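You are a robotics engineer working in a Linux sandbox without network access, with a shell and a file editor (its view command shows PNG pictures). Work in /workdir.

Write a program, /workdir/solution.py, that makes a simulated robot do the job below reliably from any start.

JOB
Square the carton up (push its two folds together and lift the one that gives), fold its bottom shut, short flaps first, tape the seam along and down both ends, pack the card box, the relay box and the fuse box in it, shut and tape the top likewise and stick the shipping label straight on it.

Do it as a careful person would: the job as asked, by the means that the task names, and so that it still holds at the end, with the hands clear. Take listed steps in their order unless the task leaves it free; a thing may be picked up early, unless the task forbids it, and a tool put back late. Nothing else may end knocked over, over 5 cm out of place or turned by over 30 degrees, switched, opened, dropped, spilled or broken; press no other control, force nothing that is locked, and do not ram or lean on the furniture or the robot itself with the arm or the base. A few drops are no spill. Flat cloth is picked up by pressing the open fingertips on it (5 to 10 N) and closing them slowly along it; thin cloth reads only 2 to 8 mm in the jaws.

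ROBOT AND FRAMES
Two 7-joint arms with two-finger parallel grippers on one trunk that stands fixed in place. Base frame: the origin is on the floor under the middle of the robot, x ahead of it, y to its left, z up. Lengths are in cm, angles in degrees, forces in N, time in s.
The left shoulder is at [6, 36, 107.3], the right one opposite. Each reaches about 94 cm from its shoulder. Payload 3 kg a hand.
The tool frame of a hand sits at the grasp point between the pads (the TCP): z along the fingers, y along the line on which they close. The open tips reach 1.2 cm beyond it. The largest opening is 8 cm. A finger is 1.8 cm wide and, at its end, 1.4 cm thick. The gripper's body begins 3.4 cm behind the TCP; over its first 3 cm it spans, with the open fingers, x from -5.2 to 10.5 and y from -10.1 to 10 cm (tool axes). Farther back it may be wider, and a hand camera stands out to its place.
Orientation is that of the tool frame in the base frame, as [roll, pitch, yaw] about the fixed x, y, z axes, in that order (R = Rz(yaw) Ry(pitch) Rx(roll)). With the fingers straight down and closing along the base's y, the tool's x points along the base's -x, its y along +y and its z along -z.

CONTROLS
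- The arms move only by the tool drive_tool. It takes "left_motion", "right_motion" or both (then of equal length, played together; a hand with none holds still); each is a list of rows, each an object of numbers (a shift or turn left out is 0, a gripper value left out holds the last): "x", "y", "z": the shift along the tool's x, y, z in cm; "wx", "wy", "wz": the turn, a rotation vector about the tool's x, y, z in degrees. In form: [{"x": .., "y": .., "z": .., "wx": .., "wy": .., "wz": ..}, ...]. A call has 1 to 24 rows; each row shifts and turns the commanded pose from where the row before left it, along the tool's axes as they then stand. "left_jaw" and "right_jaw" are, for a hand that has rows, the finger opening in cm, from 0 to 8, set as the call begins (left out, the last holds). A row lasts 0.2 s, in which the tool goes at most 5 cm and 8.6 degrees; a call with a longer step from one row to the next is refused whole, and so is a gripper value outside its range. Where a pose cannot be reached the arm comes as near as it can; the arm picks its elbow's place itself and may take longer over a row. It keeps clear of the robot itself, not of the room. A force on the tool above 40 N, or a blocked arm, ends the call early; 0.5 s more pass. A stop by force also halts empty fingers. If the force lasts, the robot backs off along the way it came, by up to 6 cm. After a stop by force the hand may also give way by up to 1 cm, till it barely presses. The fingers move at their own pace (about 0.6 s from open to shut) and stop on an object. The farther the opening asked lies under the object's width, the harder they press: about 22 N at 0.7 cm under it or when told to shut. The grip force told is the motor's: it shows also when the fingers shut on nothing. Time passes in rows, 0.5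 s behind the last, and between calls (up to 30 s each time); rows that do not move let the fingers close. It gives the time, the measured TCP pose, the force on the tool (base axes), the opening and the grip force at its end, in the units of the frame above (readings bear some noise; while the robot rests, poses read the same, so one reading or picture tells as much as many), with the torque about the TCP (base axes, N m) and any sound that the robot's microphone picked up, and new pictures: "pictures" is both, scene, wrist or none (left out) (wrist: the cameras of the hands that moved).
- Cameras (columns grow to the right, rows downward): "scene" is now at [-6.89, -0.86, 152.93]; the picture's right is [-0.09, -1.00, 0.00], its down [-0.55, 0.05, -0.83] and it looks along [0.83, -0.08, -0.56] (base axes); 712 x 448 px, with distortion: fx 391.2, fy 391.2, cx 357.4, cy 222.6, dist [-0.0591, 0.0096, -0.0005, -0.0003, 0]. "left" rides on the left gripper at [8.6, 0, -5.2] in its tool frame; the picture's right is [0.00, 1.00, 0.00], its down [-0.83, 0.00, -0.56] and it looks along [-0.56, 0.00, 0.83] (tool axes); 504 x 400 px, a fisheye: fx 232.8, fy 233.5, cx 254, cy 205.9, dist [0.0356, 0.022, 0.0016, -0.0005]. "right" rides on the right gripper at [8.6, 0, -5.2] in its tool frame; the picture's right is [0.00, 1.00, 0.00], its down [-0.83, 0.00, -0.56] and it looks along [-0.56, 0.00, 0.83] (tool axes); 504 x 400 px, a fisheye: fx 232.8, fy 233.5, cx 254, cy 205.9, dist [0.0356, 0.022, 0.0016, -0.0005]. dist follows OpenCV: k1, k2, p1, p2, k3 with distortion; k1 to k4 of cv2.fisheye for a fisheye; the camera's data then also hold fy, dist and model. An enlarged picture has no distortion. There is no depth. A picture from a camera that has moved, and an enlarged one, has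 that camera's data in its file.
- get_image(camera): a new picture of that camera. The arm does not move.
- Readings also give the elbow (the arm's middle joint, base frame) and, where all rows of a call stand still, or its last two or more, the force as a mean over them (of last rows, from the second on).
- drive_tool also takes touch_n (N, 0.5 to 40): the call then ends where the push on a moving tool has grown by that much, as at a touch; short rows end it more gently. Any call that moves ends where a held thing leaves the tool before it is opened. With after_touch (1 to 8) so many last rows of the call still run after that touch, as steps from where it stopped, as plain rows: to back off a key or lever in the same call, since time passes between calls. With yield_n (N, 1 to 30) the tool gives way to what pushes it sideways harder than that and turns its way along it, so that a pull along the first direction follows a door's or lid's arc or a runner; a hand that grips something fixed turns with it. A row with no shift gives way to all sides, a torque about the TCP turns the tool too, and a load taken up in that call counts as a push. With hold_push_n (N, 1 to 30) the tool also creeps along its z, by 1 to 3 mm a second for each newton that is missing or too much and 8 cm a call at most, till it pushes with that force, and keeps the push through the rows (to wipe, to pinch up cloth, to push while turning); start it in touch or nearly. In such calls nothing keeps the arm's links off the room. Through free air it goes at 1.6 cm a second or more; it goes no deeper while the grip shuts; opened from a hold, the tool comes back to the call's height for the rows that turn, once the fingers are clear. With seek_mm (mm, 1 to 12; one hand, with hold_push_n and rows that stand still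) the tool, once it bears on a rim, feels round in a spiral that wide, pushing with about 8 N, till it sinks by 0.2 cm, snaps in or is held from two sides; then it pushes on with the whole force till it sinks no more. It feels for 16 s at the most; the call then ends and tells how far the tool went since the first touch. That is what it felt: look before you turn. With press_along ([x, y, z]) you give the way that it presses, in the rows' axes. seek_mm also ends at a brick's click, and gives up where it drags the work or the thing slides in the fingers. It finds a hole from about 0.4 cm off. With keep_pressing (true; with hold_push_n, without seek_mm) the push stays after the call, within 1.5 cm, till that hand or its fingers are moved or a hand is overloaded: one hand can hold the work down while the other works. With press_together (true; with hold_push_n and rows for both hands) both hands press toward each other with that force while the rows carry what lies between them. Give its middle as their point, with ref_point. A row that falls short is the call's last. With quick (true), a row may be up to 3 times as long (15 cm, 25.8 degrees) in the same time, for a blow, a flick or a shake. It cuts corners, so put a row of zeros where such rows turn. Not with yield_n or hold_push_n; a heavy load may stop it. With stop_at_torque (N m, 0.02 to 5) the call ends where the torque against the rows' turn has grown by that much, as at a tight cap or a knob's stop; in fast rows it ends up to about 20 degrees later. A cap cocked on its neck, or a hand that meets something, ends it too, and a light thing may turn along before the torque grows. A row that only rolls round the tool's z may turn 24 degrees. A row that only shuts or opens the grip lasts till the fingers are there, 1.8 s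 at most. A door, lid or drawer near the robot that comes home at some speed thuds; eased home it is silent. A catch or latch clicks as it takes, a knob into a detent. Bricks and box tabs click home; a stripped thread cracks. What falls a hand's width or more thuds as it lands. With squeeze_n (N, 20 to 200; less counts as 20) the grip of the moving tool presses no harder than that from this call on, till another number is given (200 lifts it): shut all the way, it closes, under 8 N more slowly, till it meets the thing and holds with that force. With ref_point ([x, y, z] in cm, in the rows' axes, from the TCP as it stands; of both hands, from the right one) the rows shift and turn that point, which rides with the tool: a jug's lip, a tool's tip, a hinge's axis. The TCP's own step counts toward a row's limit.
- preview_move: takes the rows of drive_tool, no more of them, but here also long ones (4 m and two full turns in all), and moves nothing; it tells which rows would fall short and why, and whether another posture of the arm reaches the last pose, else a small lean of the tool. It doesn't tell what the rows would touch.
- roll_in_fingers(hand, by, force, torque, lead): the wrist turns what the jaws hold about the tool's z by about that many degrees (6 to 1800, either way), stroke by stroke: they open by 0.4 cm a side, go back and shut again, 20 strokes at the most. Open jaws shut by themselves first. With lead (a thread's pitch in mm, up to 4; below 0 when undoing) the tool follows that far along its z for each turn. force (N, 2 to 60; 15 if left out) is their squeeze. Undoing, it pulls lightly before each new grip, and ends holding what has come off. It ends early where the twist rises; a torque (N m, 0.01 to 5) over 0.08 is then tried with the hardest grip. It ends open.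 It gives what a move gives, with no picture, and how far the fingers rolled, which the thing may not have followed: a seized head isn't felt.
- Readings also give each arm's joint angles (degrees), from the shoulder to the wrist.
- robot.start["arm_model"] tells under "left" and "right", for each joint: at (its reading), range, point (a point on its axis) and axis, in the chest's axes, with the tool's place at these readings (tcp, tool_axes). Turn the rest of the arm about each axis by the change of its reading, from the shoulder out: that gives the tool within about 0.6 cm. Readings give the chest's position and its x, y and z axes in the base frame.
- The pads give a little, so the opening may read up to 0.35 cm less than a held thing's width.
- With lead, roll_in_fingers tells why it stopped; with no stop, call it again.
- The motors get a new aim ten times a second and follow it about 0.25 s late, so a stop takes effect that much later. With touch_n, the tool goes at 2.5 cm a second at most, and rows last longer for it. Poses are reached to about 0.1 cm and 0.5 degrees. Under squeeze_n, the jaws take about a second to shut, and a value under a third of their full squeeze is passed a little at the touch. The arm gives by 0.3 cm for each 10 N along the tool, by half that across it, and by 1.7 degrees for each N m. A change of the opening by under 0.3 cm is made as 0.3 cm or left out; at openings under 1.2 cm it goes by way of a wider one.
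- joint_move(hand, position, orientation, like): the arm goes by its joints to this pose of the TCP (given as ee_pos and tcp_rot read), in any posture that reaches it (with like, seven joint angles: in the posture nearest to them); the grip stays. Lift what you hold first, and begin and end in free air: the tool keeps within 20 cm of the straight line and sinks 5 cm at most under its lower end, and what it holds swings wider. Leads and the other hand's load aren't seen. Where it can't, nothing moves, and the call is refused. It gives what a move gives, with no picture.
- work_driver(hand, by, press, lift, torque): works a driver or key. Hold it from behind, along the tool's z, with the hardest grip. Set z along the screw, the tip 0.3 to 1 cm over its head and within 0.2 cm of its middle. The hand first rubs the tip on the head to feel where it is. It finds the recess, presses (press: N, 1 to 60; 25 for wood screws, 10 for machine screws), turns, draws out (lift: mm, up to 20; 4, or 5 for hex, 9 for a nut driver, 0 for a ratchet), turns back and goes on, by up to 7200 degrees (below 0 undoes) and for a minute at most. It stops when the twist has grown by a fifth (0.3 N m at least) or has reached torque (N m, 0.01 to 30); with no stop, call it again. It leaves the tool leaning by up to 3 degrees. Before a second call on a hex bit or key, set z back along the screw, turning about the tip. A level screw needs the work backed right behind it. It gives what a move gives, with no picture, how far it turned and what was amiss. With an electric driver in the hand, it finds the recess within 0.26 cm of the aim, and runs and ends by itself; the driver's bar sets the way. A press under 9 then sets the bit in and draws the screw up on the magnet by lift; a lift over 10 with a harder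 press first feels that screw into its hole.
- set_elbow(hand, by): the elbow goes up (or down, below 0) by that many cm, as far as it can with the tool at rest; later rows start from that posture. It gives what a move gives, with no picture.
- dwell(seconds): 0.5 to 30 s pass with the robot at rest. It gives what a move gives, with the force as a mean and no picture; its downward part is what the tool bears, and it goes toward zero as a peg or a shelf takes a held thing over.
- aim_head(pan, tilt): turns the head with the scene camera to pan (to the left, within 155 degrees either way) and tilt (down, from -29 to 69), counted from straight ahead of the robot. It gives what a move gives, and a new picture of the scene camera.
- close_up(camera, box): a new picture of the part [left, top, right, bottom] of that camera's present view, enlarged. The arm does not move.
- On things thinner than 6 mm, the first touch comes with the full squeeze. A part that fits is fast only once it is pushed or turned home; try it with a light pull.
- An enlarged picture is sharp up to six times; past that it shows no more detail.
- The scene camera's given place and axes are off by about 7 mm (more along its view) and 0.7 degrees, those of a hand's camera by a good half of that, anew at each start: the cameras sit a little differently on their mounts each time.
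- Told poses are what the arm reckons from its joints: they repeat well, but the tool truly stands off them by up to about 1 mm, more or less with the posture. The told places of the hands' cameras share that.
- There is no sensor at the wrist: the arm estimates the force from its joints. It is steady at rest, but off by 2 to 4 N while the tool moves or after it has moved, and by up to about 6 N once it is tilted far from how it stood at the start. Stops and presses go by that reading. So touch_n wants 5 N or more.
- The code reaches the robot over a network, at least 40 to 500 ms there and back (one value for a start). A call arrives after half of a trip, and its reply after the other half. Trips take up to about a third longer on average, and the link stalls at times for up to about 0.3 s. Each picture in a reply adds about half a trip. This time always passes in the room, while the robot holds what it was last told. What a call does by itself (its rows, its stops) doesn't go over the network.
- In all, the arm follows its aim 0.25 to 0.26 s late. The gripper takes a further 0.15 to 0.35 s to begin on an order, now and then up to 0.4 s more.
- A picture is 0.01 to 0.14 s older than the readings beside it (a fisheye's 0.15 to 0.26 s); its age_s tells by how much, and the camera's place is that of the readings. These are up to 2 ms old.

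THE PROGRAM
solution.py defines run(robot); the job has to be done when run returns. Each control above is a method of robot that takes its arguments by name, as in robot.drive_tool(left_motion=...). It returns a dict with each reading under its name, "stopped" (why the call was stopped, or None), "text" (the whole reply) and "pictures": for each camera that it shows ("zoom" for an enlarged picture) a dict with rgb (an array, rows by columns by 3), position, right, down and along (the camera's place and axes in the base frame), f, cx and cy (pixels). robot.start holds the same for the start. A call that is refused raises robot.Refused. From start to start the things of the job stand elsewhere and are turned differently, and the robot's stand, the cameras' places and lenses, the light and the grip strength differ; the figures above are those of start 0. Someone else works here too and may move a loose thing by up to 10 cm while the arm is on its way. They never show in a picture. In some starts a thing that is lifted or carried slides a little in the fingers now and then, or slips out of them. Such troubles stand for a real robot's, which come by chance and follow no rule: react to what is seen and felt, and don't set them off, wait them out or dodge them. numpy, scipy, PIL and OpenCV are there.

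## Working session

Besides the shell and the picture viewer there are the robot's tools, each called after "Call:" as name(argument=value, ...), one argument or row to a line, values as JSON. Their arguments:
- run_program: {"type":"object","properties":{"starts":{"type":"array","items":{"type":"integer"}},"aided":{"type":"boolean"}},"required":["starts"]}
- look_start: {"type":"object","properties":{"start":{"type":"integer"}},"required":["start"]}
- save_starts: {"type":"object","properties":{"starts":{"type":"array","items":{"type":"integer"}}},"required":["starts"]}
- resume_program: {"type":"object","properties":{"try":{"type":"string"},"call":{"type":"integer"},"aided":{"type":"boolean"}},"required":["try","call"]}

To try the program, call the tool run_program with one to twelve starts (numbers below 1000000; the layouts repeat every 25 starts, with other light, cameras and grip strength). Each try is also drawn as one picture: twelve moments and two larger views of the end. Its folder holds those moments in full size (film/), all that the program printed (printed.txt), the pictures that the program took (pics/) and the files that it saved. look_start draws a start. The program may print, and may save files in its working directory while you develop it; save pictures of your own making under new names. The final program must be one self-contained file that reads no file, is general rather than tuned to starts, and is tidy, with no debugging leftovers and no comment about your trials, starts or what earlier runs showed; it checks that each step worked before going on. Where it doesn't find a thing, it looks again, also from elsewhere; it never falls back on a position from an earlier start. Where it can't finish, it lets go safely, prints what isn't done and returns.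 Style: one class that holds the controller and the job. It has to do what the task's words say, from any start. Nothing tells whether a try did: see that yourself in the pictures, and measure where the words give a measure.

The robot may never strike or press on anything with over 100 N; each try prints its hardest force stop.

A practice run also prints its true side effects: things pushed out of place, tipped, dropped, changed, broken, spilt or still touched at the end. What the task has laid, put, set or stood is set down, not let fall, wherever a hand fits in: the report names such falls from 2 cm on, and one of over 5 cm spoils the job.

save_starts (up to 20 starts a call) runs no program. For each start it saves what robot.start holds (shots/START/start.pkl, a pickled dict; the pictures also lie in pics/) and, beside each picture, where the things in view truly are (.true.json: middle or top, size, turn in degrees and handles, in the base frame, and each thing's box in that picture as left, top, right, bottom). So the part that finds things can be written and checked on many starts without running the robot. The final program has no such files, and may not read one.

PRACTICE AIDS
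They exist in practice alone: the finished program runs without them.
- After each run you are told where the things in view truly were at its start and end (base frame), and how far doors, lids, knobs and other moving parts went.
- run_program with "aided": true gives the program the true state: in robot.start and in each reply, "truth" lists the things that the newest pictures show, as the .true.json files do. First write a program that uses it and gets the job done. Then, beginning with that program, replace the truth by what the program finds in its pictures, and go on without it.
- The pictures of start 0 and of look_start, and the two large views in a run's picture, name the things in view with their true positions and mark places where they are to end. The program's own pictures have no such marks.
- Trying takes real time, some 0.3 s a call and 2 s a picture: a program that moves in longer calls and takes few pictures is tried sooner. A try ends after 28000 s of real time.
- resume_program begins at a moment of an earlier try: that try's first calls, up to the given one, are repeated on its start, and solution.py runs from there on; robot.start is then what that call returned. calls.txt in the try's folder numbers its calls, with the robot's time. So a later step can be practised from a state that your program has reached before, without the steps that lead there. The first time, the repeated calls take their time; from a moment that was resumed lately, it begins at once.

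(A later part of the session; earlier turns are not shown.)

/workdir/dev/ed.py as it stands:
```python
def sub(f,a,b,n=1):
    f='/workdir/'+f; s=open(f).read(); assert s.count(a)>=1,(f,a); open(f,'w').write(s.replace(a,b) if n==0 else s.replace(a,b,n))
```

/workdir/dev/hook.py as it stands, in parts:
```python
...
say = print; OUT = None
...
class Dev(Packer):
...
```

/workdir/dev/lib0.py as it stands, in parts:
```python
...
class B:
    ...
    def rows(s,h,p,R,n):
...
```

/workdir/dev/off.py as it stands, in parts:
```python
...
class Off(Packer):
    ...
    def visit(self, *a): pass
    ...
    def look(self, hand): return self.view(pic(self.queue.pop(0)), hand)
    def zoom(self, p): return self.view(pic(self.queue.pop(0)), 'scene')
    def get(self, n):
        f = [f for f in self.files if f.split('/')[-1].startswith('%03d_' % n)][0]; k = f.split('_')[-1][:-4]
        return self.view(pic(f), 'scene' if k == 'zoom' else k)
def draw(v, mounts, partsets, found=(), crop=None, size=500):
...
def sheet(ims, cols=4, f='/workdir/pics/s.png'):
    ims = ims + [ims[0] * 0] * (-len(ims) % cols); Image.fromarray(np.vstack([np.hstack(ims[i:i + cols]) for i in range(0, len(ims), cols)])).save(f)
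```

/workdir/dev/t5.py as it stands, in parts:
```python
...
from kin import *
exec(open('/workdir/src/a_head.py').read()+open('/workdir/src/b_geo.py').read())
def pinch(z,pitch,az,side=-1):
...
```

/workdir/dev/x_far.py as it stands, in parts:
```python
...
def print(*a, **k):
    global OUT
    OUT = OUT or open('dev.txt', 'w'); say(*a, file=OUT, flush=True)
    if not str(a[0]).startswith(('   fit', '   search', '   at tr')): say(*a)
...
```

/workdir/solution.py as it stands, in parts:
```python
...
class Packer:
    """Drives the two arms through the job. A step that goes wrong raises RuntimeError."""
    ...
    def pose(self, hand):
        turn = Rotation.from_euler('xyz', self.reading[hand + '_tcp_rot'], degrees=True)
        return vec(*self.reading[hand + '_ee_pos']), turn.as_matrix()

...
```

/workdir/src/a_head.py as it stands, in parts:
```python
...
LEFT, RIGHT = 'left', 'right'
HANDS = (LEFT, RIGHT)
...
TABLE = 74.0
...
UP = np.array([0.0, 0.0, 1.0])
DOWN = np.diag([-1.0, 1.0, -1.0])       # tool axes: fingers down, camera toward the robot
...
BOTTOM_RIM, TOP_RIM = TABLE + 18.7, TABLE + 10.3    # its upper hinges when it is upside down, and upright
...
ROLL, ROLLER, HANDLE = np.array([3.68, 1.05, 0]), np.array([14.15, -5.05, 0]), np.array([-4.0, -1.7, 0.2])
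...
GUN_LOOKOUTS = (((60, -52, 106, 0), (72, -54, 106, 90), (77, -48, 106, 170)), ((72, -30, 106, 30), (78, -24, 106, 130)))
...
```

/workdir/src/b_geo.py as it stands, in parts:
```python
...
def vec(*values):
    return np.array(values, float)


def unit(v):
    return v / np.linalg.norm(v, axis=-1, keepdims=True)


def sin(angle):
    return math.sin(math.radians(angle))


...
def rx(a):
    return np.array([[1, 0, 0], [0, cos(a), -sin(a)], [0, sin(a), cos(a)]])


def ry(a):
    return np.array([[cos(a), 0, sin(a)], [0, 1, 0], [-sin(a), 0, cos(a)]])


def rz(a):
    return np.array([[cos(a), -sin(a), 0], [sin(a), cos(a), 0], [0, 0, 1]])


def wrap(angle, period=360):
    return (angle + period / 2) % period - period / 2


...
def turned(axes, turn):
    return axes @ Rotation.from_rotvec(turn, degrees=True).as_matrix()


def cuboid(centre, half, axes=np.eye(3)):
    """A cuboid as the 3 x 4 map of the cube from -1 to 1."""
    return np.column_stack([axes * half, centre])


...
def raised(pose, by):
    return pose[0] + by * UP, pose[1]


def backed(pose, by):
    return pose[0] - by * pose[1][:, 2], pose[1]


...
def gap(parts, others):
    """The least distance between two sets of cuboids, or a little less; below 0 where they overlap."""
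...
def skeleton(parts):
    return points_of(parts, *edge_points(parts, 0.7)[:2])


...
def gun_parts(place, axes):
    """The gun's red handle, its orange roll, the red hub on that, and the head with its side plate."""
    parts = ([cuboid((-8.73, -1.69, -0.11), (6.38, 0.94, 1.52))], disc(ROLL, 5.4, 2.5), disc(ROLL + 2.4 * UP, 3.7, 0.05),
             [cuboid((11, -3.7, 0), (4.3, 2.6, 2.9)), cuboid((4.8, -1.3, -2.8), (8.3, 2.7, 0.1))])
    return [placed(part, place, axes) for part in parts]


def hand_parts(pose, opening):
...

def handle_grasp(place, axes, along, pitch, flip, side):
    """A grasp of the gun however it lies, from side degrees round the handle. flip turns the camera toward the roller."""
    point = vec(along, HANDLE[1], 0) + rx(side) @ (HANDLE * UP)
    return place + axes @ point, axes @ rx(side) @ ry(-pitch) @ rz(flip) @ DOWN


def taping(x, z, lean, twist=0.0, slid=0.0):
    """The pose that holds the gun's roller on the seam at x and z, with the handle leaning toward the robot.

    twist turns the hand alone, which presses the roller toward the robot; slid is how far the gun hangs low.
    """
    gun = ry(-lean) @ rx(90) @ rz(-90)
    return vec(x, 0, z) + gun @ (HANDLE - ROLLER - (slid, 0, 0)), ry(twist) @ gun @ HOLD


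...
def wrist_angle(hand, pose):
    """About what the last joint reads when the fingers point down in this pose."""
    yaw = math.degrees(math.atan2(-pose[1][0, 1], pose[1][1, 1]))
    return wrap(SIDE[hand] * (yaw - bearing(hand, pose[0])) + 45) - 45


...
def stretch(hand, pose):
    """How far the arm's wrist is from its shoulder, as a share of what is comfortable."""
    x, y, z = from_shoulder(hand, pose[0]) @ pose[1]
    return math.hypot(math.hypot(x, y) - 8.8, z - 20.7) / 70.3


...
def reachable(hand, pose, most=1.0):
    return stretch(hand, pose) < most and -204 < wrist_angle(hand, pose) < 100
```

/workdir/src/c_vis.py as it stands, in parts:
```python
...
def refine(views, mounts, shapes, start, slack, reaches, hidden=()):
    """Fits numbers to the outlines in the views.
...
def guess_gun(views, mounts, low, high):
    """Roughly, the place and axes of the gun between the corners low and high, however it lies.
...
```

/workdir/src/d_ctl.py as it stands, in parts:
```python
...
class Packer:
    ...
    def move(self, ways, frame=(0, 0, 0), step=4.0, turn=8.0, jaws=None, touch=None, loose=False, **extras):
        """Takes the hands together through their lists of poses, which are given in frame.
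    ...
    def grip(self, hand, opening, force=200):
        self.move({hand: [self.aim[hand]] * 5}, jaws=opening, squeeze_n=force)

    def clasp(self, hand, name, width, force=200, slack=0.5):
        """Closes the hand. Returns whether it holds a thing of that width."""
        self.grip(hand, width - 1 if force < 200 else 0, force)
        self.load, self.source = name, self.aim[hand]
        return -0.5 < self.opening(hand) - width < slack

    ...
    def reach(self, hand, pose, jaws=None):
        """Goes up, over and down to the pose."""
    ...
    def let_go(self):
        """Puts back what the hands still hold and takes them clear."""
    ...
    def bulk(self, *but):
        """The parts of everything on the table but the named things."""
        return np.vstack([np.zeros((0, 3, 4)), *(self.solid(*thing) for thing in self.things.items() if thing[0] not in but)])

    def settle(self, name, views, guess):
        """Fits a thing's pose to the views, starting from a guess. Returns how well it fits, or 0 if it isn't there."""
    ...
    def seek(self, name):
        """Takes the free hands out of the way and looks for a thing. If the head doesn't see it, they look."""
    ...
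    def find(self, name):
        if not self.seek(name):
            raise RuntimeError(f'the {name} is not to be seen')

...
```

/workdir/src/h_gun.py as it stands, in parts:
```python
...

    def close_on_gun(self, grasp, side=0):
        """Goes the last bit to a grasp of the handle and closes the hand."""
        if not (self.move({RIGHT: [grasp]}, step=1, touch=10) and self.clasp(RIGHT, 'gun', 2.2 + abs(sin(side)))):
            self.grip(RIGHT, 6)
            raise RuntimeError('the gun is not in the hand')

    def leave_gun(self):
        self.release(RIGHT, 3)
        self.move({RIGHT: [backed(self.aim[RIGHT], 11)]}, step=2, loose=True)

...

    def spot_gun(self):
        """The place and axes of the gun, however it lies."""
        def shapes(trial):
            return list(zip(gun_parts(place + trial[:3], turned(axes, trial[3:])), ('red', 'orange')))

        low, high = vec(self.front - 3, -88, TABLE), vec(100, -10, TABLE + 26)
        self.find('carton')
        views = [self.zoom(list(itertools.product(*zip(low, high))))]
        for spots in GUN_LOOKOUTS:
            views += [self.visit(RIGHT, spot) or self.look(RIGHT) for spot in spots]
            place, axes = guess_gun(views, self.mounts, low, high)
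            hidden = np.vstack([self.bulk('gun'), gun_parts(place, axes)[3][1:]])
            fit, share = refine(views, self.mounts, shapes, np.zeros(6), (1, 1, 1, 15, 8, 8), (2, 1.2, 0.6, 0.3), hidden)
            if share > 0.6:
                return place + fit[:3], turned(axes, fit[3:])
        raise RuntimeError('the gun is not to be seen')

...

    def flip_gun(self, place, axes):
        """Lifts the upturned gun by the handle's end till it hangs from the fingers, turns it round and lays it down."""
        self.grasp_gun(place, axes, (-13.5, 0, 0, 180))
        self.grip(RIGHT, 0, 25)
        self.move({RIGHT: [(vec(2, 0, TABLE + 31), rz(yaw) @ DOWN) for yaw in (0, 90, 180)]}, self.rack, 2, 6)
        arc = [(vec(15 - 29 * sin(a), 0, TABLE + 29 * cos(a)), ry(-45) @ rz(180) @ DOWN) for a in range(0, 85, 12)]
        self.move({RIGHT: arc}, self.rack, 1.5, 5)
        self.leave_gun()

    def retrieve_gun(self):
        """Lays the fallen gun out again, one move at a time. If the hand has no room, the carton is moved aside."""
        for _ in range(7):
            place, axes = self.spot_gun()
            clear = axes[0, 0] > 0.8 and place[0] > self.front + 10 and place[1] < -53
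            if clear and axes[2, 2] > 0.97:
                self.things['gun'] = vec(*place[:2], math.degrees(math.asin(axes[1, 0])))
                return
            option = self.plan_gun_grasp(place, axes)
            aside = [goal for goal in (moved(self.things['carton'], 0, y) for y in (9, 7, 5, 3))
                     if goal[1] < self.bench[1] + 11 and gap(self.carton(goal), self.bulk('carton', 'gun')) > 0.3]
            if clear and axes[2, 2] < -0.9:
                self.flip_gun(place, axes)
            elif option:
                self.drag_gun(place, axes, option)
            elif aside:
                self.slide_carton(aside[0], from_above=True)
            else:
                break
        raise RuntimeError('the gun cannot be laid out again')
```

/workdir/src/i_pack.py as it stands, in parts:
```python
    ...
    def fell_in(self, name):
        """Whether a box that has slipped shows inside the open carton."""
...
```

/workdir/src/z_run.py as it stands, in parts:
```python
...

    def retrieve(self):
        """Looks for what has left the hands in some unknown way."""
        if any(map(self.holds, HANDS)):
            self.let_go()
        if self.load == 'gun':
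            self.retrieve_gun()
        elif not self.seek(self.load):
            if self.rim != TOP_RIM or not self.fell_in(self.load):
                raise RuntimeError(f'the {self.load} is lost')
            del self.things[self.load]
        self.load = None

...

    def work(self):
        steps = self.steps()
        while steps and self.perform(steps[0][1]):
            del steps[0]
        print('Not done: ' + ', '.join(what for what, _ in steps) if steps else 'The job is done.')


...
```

View /workdir/pics/s.png

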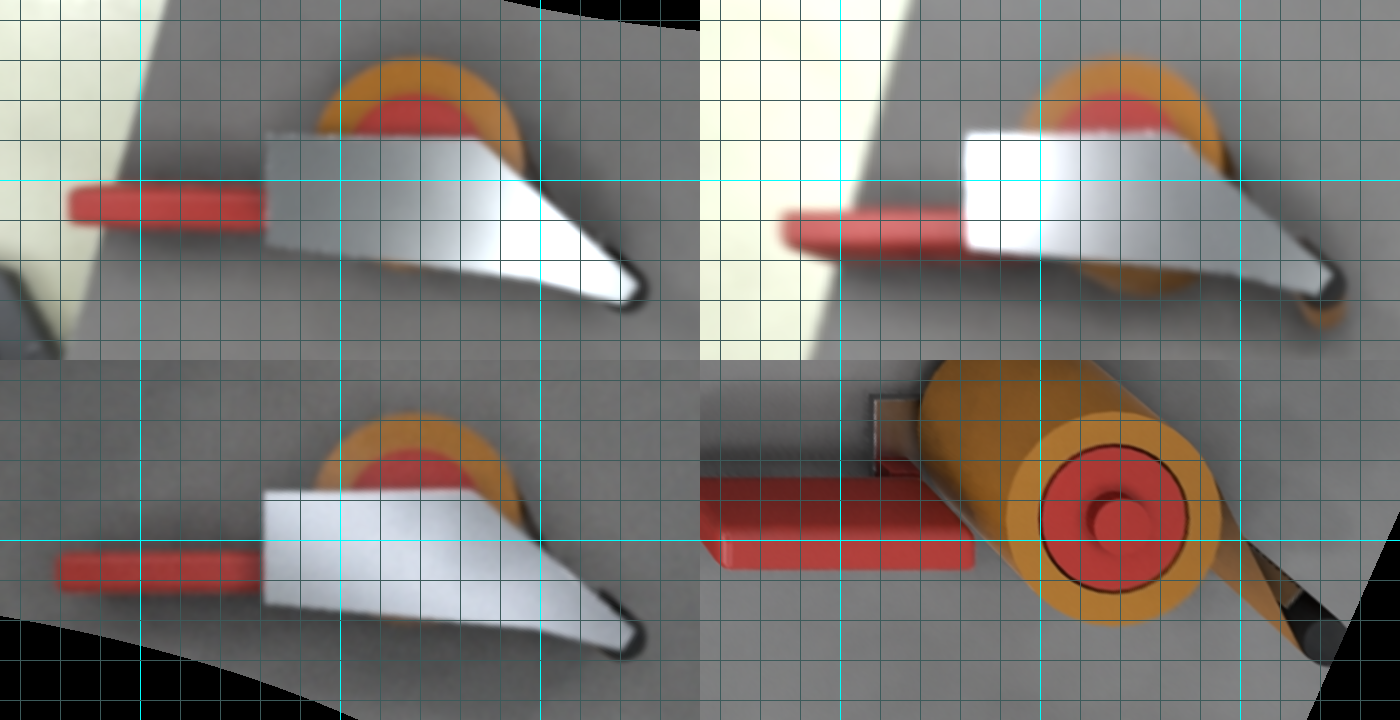

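```bash
cd /workdir && cp -r src dev/src_112 && cat dev/ed.py && python3 - <<'E'
exec(open('/workdir/dev/ed.py').read())
sub('src/b_geo.py','''             [cuboid((11, -3.7, 0), (4.3, 2.6, 2.9)), cuboid((4.8, -1.3, -2.8), (8.3, 2.7, 0.1))])''',
'''             [cuboid((10.9, -2.9, 0), (5, 1.8, 2.9), rz(-32)), cuboid((2.2, -0.9, -2.8), (6, 3.3, 0.1))])''')
sub('src/b_geo.py','''def handle_grasp(place, axes, along, pitch, flip, side):
    """A grasp of the gun however it lies, from side degrees round the handle. flip turns the camera toward the roller."""
    point = vec(along, HANDLE[1], 0) + rx(side) @ (HANDLE * UP)
    return place + axes @ point, axes @ rx(side) @ ry(-pitch) @ rz(flip) @ DOWN
''','''def gun_grasp(place, axes, centre, back, pitch, flip, side, lean=0):
    """A grasp of the gun however it lies, so far back from a centre on it.

    The hand comes from side + lean degrees round the gun's length. flip turns the camera toward the roller.
    """
    return backed((place + axes @ centre, axes @ rx(side + lean) @ ry(-pitch) @ rz(flip) @ DOWN), back)


def gun_grasp_options(axes):
    """The numbers of the grasps of a gun with these axes, from the handiest on. Those of the handle come first."""
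    def cost(option):
        centre, back, _, flip, _, lean = option
        upright = gun_grasp(0 * UP, axes, *option)[1][2, 2]
        return 100 * upright + (abs(centre[0] + 8) if back < 1 else 40) + flip / 20 + abs(lean)

    holds = [(vec(along, HANDLE[1], 0), HANDLE[2]) for along in (-4, -6, -8, -11, -14)]
    if abs(axes[2, 2]) > 0.4:
        holds, pitches, sides = holds + [(ROLLER, 1.8)], range(-38, 39, 19), (0, 180)
    else:
        holds, pitches, sides = holds + [(ROLL, 3.8)], range(-57, 96, 19), (90, -90)
    options = itertools.product(holds, pitches, (0, 180), sides, (0, 22, -22))
    return sorted(((*hold, *angles) for hold, *angles in options), key=cost)
''')
s=open('src/h_gun.py').read()
a=s.index('    def spot_gun'); b=s.index('    def flip_gun')
s=s[:a]+'''    def fit_gun(self, views, place, axes, roll):
        """Fits the gun to the views, from a guess that is first rolled about its length. Returns its share too."""
        def shapes(trial):
            return list(zip(gun_parts(place + trial[:3], turned(axes, trial[3:])), ('red', 'orange')))

        hub, axes = place + axes @ ROLL, turned(axes, roll * unit(ROLL - HANDLE))
        place = hub - axes @ ROLL
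        for reaches in ((2, 1.2), (1.2, 0.6, 0.3)):
            hidden = np.vstack([self.bulk('gun'), gun_parts(place, axes)[3]])
            fit, share = refine(views, self.mounts, shapes, np.zeros(6), (1, 1, 1, 20, 8, 8), reaches, hidden)
            place, axes = place + fit[:3], turned(axes, fit[3:])
        return place, axes, share

    def spot_gun(self):
        """The place and axes of the gun, however it lies."""
        low, high = vec(self.front - 3, -88, TABLE), vec(100, -10, TABLE + 26)
        self.find('carton')
        views = [self.zoom(list(itertools.product(*zip(low, high))))]
        for spots in GUN_LOOKOUTS:
            views += [self.visit(RIGHT, spot) or self.look(RIGHT) for spot in spots]
            guess = guess_gun(views, self.mounts, low, high)
            place, axes, share = max((self.fit_gun(views, *guess, roll) for roll in (0, 35, -35)), key=lambda fit: fit[2])
            if share > 0.6:
                return place, axes
        raise RuntimeError('the gun is not to be seen')

    def plan_gun_grasp(self, place, axes):
        """The numbers of the handiest grasp of the gun as it lies, or None."""
        gun = np.vstack(gun_parts(place, axes))
        others = np.vstack([self.bulk('gun'), [cuboid((80, -30, TABLE - 2), (40, 70, 2))]])
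        for option in gun_grasp_options(axes):
            way = [backed(gun_grasp(place, axes, *option), by) for by in (0, 3, 6, 10)]
            if way[0][1][2, 2] < -0.55 and all(reachable(RIGHT, pose, 1.02) for pose in way):
                hand = np.vstack([hand_parts(pose, gun_opening(option)) for pose in way])
                if gap(hand, others) > 0.3 and gap(hand, gun) > 0.05:
                    return option
        return None

    def grasp_gun(self, place, axes, option):
        grasp = gun_grasp(place, axes, *option)
        self.reach(RIGHT, backed(grasp, 10), gun_opening(option))
        self.close_on_gun(grasp, gun_opening(option) - 3)
        return grasp

    def drag_gun(self, place, axes, option):
        """Drags the gun to the rack.

        Held squarely by the handle, it is turned till that points to the robot, and tipped off its edge toward its plate.
        """
        def on_rack(gun, up):
            z = TABLE - skeleton(np.vstack(gun_parts(0 * UP, gun)))[:, 2].min()
            return gun_grasp(vec(*self.rack[:2], z + up), gun, *option[:-1])

        grasp, (_, back, _, flip, side, lean), turns = self.grasp_gun(place, axes, option), option, [axes]
        if back < 1 and not lean:
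            yaw = wrap(math.degrees(math.atan2(axes[1, 0], axes[0, 0])) + flip - 50) + 50 - flip
            resting = ry(-math.degrees(math.asin(axes[2, 0])) * abs(sin(side))) @ rx(-side)
            turns += [rz(turn) @ resting for turn in np.linspace(yaw, self.rack[2], 6)]
            turns += [rz(self.rack[2]) @ rx(tip * sin(side)) @ resting for tip in (20, 40)]
        self.move({RIGHT: [raised(grasp, 1.5)] + [on_rack(turn, 1.5) for turn in turns]}, step=1.5, turn=5)
        self.move({RIGHT: [on_rack(turns[-1], 0)]}, step=0.7, touch=10)
        self.leave_gun()

'''+s[b:]
open('src/h_gun.py','w').write(s)
sub('src/h_gun.py','''    def close_on_gun(self, grasp, side=0):
        """Goes the last bit to a grasp of the handle and closes the hand."""
        if not (self.move({RIGHT: [grasp]}, step=1, touch=10) and self.clasp(RIGHT, 'gun', 2.2 + abs(sin(side)))):
            self.grip(RIGHT, 6)
''','''    def close_on_gun(self, grasp, slack=0.5):
        """Goes the last bit to a grasp and closes the hand on a part that is at most slack wider than the handle."""
        if not (self.move({RIGHT: [grasp]}, step=1, touch=10) and self.clasp(RIGHT, 'gun', 2.2, slack=slack)):
            self.grip(RIGHT, min(6 + slack, 8))
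''')
sub('src/h_gun.py',"self.grasp_gun(place, axes, (-13.5, 0, 0, 180))","self.grasp_gun(place, axes, (vec(-13.5, HANDLE[1], 0), HANDLE[2], 0, 0, 180))")
sub('src/h_gun.py',"for _ in range(7):","for _ in range(8):")
sub('src/b_geo.py','''def taping(''','''def gun_opening(option):
    return 5 if option[1] < 1 else 8


def taping(''')
s=open('src/z_run.py').read()
a=s.index('    def retrieve'); b=s.index('    def work')
s=s[:a]+'''    def retrieve(self, name):
        """Looks for what has left the hands in some unknown way."""
        self.load = name
        if any(map(self.holds, HANDS)):
            self.let_go()
        if name == 'gun':
            self.retrieve_gun()
        elif not self.seek(name):
            if self.rim != TOP_RIM or not self.fell_in(name):
                raise RuntimeError(f'the {name} is lost')
            del self.things[name]
        self.load = None

    def attempt(self, action, *arguments):
        """Returns whether the action went well. If it did not, the hands are taken clear."""
        try:
            action(*arguments)
            return True
        except Exception as trouble:
            print(f'Trouble: {trouble}')
        try:
            self.let_go()
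        except Exception as trouble:
            print(f'The hands are not clear: {trouble}')
        return False

    def perform(self, step):
        """Does a step, and begins it again if it goes wrong. Returns whether it is done."""
        for _ in range(5):
            if self.attempt(step):
                return True
            lost = self.load
            if lost and not any(self.attempt(self.retrieve, lost) for _ in range(4)):
                break
        return False

'''+s[b:]
open('src/z_run.py','w').write(s)
E
cat > dev/t14.py <<'E'
exec(open('/workdir/dev/off.py').read())
import time
ims=[]
for run,cz,ns in (('112_start83',486,(487,490,493,496)),('112_start83',665,(666,669,672,675)),('112_start83',641,(642,645,648,651)),('112_start87',487,(488,491,494,497)),('112_start87',518,(519,522,525,528)),('112_start87',596,(597,600,603,606)),('112_start75',513,(514,517,520,524)),('112_start75',577,(578,581,584,587)),('112_start76',536,(537,540,543,546))):
    o=Off(run); o.rim=TOP_RIM; o.angles=vec(90,45,90,45,90) if cz not in (577,536) else vec(90,90,90,90,90)
    for y in (-20,-11):
        if o.settle('carton',[o.get(cz)],vec(68,y,-6)): break
    views=[o.get(n) for n in ns]; t=time.time()
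    low, high = vec(o.front - 3, -88, TABLE), vec(100, -10, TABLE + 26)
    guess = guess_gun(views, o.mounts, low, high)
    fits=[o.fit_gun(views,*guess,r) for r in (0,35,-35)]; p,A,_=max(fits,key=lambda f:f[2]); E=lambda A:Rotation.from_matrix(A).as_euler('xyz',degrees=True).round(0)
    print(run,E(guess[1]),[(int(E(f[1])[0]),round(float(f[2]),2)) for f in fits],p.round(1),E(A),o.plan_gun_grasp(p,A),'%.1f'%(time.time()-t))
    g=gun_parts(p,A); ims.append(draw(views[2],o.mounts,[g[0],g[1],g[3]],size=300))
sheet(ims,5)
E
python3 dev/t14.py
```

```text
def sub(f,a,b,n=1):
    f='/workdir/'+f; s=open(f).read(); assert s.count(a)>=1,(f,a); open(f,'w').write(s.replace(a,b) if n==0 else s.replace(a,b,n))
112_start83 [ 159.   -4. -147.] [(158, 0.6), (179, 0.88), (144, 0.5)] [ 77.9 -44.5  76.7] [ 179.   -5. -148.] (array([-6. , -1.7,  0. ]), np.float64(0.2), 0, 180, 180, 0) 1.5
112_start83 [148.  -5. -14.] [(132, 0.58), (-180, 0.82), (131, 0.57)] [ 69.1 -59.6  76.7] [-180.   -4.  -14.] (array([-8. , -1.7,  0. ]), np.float64(0.2), 0, 0, 180, 0) 1.4
112_start83 [173.   3. 163.] [(-180, 0.79), (-179, 0.78), (134, 0.54)] [ 78.4 -48.8  76.7] [-180.   -3.  162.] (array([-11. ,  -1.7,   0. ]), np.float64(0.2), -19, 0, 180, 0) 1.4
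112_start87 [ -89.  -19. -169.] [(-91, 0.87), (-91, 0.86), (-91, 0.8)] [ 80.3 -36.9  79. ] [ -91.  -21. -169.] None 1.5
112_start87 [ -92.  -20. -166.] [(-91, 0.87), (-91, 0.87), (-121, 0.38)] [ 80.3 -36.9  79. ] [ -91.  -21. -169.] None 1.5
112_start87 [ 162.   -2. -120.] [(177, 0.91), (178, 0.86), (138, 0.34)] [ 85.7 -46.   76.6] [ 177.   -3. -123.] (array([14.15, -5.05,  0.  ]), 1.8, -19, 180, 180, 0) 1.4
112_start75 [-5. -1. -5.] [(1, 0.98), (1, 0.97), (-51, 0.56)] [ 85.4 -63.3  77. ] [ 1. -0. -3.] (array([-8. , -1.7,  0. ]), np.float64(0.2), 0, 0, 0, 0) 1.4
112_start75 [-10.  -0. -18.] [(1, 0.98), (1, 0.98), (-53, 0.54)] [ 86.3 -64.2  77. ] [  1.   0. -17.] (array([-8. , -1.7,  0. ]), np.float64(0.2), 0, 0, 0, 0) 1.4
112_start76 [-9. -3. 20.] [(0, 0.97), (0, 0.97), (-49, 0.62)] [ 75.4 -66.9  76.9] [ 0. -1. 22.] (array([-8. , -1.7,  0. ]), np.float64(0.2), 0, 0, 0, 0) 1.4
```

View /workdir/pics/s.png

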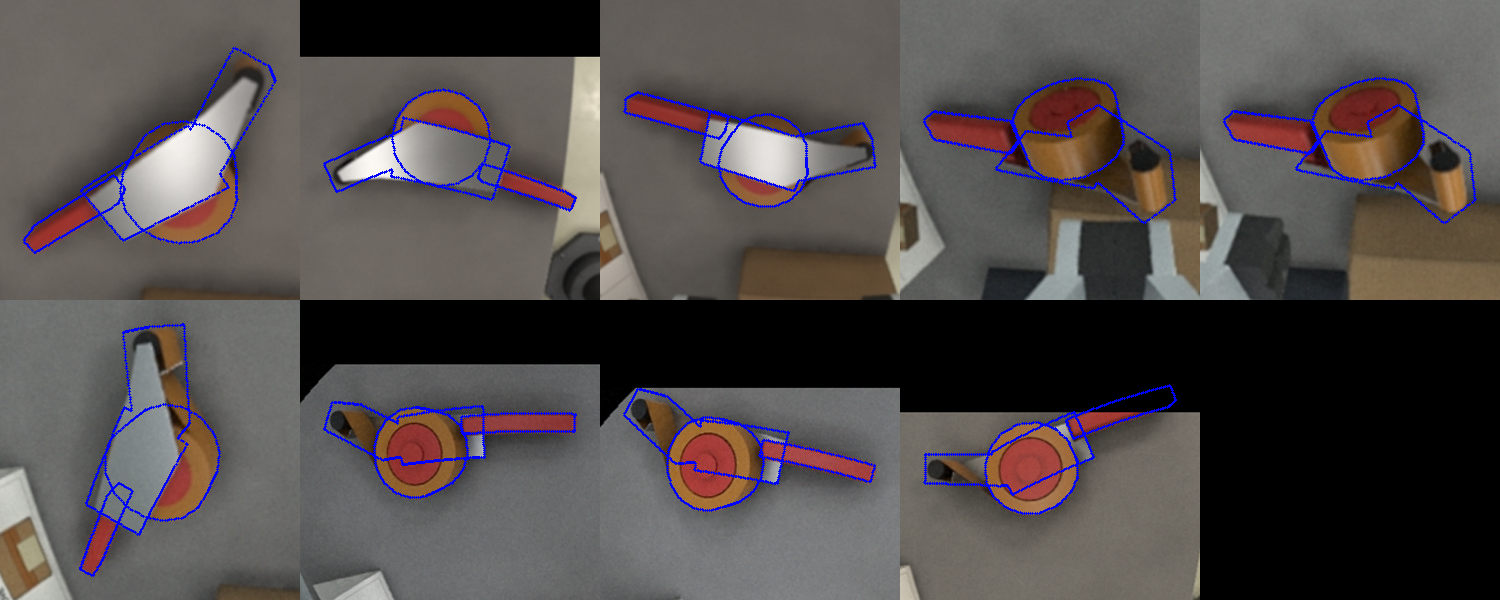

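```bash
cd /workdir && cat > dev/t16.py <<'E'
exec(open('/workdir/dev/off.py').read())
o=Off('112_start87'); o.rim=TOP_RIM; o.angles=vec(90,45,90,45,90); o.things['carton']=vec(68.9,-20,-6.7)
place,axes=vec(80.3,-36.9,79.),Rotation.from_euler('xyz',(-91,-21,-169),degrees=True).as_matrix()
gun = np.vstack(gun_parts(place, axes))
for option in gun_grasp_options(axes):
    way = [backed(gun_grasp(place, axes, *option), by) for by in (0, 3, 6, 10)]
    if way[0][1][2,2]<-0.55 and not option[5] and (option[1]>1 or option[0][0] in (-6,)):
        hand = np.vstack([hand_parts(pose, gun_opening(option)) for pose in way])
        print(option[0][0],option[2:],way[0][0].round(1),'%.2f'%way[0][1][2,2],'str %.2f %.2f'%(stretch(RIGHT,way[0]),stretch(RIGHT,way[-1])),'w %.0f'%wrist_angle(RIGHT,way[0]),'others %.1f gun %.2f'%(gap(hand,o.bulk('gun')),gap(hand,gun)))
E
python3 dev/t16.py
```

```text
-6.0 (-19, 0, 90, 0) [ 86.4 -35.7  78.6] -1.00 str 1.04 1.04 w -190 others 1.9 gun 0.27
-6.0 (-38, 0, 90, 0) [ 86.3 -35.8  78.6] -0.96 str 0.95 0.90 w -190 others -0.2 gun -1.01
-6.0 (0, 0, 90, 0) [ 86.5 -35.7  78.6] -0.93 str 1.14 1.18 w -190 others 3.2 gun 0.87
-6.0 (-19, 180, 90, 0) [ 86.4 -35.7  78.6] -1.00 str 1.04 1.04 w -10 others 1.9 gun -0.60
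-6.0 (-38, 180, 90, 0) [ 86.3 -35.8  78.6] -0.96 str 0.95 0.90 w -10 others -0.2 gun -2.41
-6.0 (0, 180, 90, 0) [ 86.5 -35.7  78.6] -0.93 str 1.14 1.18 w -10 others 3.2 gun 0.87
-6.0 (-57, 0, 90, 0) [ 86.3 -35.8  78.6] -0.81 str 0.90 0.80 w -190 others -2.8 gun -2.57
-6.0 (19, 0, 90, 0) [ 86.5 -35.7  78.6] -0.77 str 1.24 1.33 w -190 others 4.4 gun 0.87
-6.0 (-57, 180, 90, 0) [ 86.3 -35.8  78.6] -0.81 str 0.90 0.80 w -10 others -2.8 gun -3.02
-6.0 (19, 180, 90, 0) [ 86.5 -35.7  78.6] -0.77 str 1.24 1.33 w -10 others 4.4 gun 0.87
3.68 (-19, 0, 90, 0) [ 76.7 -37.6  83.1] -1.00 str 0.89 0.90 w -192 others -0.0 gun -0.02
3.68 (-38, 0, 90, 0) [ 75.5 -37.9  83. ] -0.96 str 0.79 0.75 w -192 others 0.7 gun -3.30
3.68 (0, 0, 90, 0) [ 77.9 -37.4  82.9] -0.93 str 1.01 1.07 w -192 others -1.4 gun 1.10
3.68 (-19, 180, 90, 0) [ 76.7 -37.6  83.1] -1.00 str 0.89 0.90 w -12 others -0.0 gun -1.58
3.68 (-38, 180, 90, 0) [ 75.5 -37.9  83. ] -0.96 str 0.79 0.75 w -12 others 0.7 gun -0.86
3.68 (0, 180, 90, 0) [ 77.9 -37.4  82.9] -0.93 str 1.01 1.07 w -12 others -1.4 gun 0.77
3.68 (-57, 0, 90, 0) [ 74.4 -38.1  82.4] -0.81 str 0.73 0.63 w -192 others -0.0 gun -3.39
3.68 (19, 0, 90, 0) [ 79.  -37.2  82.2] -0.77 str 1.13 1.22 w -192 others -1.6 gun 1.03
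3.68 (-57, 180, 90, 0) [ 74.4 -38.1  82.4] -0.81 str 0.73 0.63 w -12 others -0.0 gun -3.39
3.68 (19, 180, 90, 0) [ 79.  -37.2  82.2] -0.77 str 1.13 1.22 w -12 others -1.6 gun 1.03
```

```bash
cd /workdir && python3 - <<'E'
exec(open('/workdir/dev/ed.py').read())
sub('src/b_geo.py','range(-38, 39, 19)','range(-40, 41, 10)')
sub('src/b_geo.py','range(-57, 96, 19)','range(-60, 91, 10)')
sub('src/h_gun.py','''            place, axes, share = max((self.fit_gun(views, *guess, roll) for roll in (0, 35, -35)), key=lambda fit: fit[2])
            if share > 0.6:
''','''            fits = [self.fit_gun(views, *guess, roll) for roll in (0, 35, -35)]
            place, axes, share = max(fits, key=lambda fit: fit[2])
            if share > enough:
''')
sub('src/h_gun.py','for spots in GUN_LOOKOUTS:','for spots, enough in zip(GUN_LOOKOUTS, (0.72, 0.55)):')
E
python3 dev/t14.py | cut -c 1-220 | sed 's/.*\] \(\[[^]]*\] \[[^]]*\] [(N]\)/\1/'
cat > dev/x_drops.py <<'E'

# ---- drop tests: lets the gun fall at random moments of its carrying moves
import random as _random
_call = Dev.call; BUDGET = {}; RES = []; RNG = None
def _drop_call(self, control, **a):
    global RNG
    RNG = RNG or _random.Random(int(abs(self.robot.start['left_ee_pos'][0] * 1000 + self.robot.start['right_ee_pos'][1] * 7777)) + SEED)
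    if control == 'drive_tool' and 'right_motion' in a and self.load == 'gun' and self.holds(RIGHT):
        f = sys._getframe(2); rows = a['right_motion']; kind = None; name = f.f_code.co_name
        if name == 'lay_tape' and len(rows) > 12: kind = 'out'
        elif name == 'roll' and f.f_locals['step'] == 3: kind = 'over'
        elif name == 'lay_gun_back' and len(rows) > 12 and 'touch_n' not in a and sys._getframe(1).f_locals['turn'] == 6: kind = 'back'
        key = (kind, self.rim)
        if kind and BUDGET.setdefault(key, PLAN[kind]()) > 0:
            BUDGET[key] -= 1
            k = RNG.randint(*{'out': (9, len(rows) - 1), 'over': (1, 6), 'back': (len(rows) * 2 // 3, len(rows) - 1)}[kind])
            _call(self, control, **dict(a, right_motion=rows[:k]))
            _call(self, control, right_motion=rows[k:k + 4] + [{}] * 3, right_jaw=RNG.choice((2.8, 3.4, 4.5)))
            _call(self, control, right_motion=[{}] * 6, right_jaw=8.0)
            self.aim[RIGHT] = self.pose(RIGHT); print('DROP', kind, 'row', k, 'of', len(rows), 'call', self.calls); RES.append([kind, None])
            raise RuntimeError('test drop')
    return _call(self, control, **a)
Dev.call = _drop_call
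_spot, _plan, _retrieve = Packer.spot_gun, Packer.plan_gun_grasp, Packer.retrieve
def spot(self):
    p, A = _spot(self); t = self.T.get('red tape gun', {})
    print('  spot #%d' % self.calls, p.round(1), Rotation.from_matrix(A).as_euler('xyz', degrees=True).round(0), 'true', t.get('centre'), 'carton', self.things['carton'].round(0)); return p, A
def plan(self, p, A):
    o = _plan(self, p, A); print('  option', o and (o[0][0], *o[2:])); return o
def retrieve(self, name):
    t0 = self.reading['clock']; _retrieve(self, name); print('RETRIEVED', name, '%.0f s' % (self.reading['clock'] - t0))
    if RES and name == 'gun': RES[-1][1] = True
def perform(self, step):
    for _ in range(14):
        if self.attempt(step): return True
        lost = self.load
        if lost and not any(self.attempt(self.retrieve, lost) for _ in range(4)): break
    return False
Packer.spot_gun, Packer.plan_gun_grasp, Packer.retrieve, Packer.perform = spot, plan, retrieve, perform
_print = print
def print(*a, **k):
    global OUT
    if str(a[0]).startswith('Trouble'): OUT = OUT or open('dev.txt', 'w'); say(*a, file=OUT, flush=True)
    else: _print(*a)
_run = run
def run(robot):
    try: _run(robot)
    finally: say('drops', len(RES), 'recovered', sum(bool(r[1]) for r in RES))
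PLAN = {'out': lambda: 3, 'over': lambda: int(RNG.random() < 0.5), 'back': lambda: 1}
E
python3 dev/build.py dev && cat dev/x_drops.py >> solution.py && echo "SEED = 1" >> solution.py && python3 -c "compile(open('solution.py').read(),'s','exec')"
```

```text
[ 77.9 -44.5  76.7] [ 179.   -5. -148.] (array([-8. , -1.7,  0. ]), np.float64(0.2), -10, 180, 180, 0) 1.4
[ 69.1 -59.6  76.7] [-180.   -4.  -14.] (array([-8. , -1.7,  0. ]), np.float64(0.2), 0, 0, 180, 0) 1.4
[ 78.4 -48.8  76.7] [-180.   -3.  162.] (array([-8. , -1.7,  0. ]), np.float64(0.2), -10, 0, 180, 0) 1.4
[ 80.3 -36.9  79. ] [ -91.  -21. -169.] (array([-8. , -1.7,  0. ]), np.float64(0.2), -30, 0, 90, 0) 1.4
[ 80.3 -36.9  79. ] [ -91.  -21. -169.] (array([-8. , -1.7,  0. ]), np.float64(0.2), -30, 0, 90, 0) 1.4
[ 85.7 -46.   76.6] [ 177.   -3. -123.] (array([14.15, -5.05,  0.  ]), 1.8, -20, 180, 180, 0) 1.4
[ 85.4 -63.3  77. ] [ 1. -0. -3.] (array([-8. , -1.7,  0. ]), np.float64(0.2), 0, 0, 0, 0) 1.4
[ 86.3 -64.2  77. ] [  1.   0. -17.] (array([-8. , -1.7,  0. ]), np.float64(0.2), 0, 0, 0, 0) 1.4
[ 75.4 -66.9  76.9] [ 0. -1. 22.] (array([-8. , -1.7,  0. ]), np.float64(0.2), 0, 0, 0, 0) 1.4
1837 lines
```

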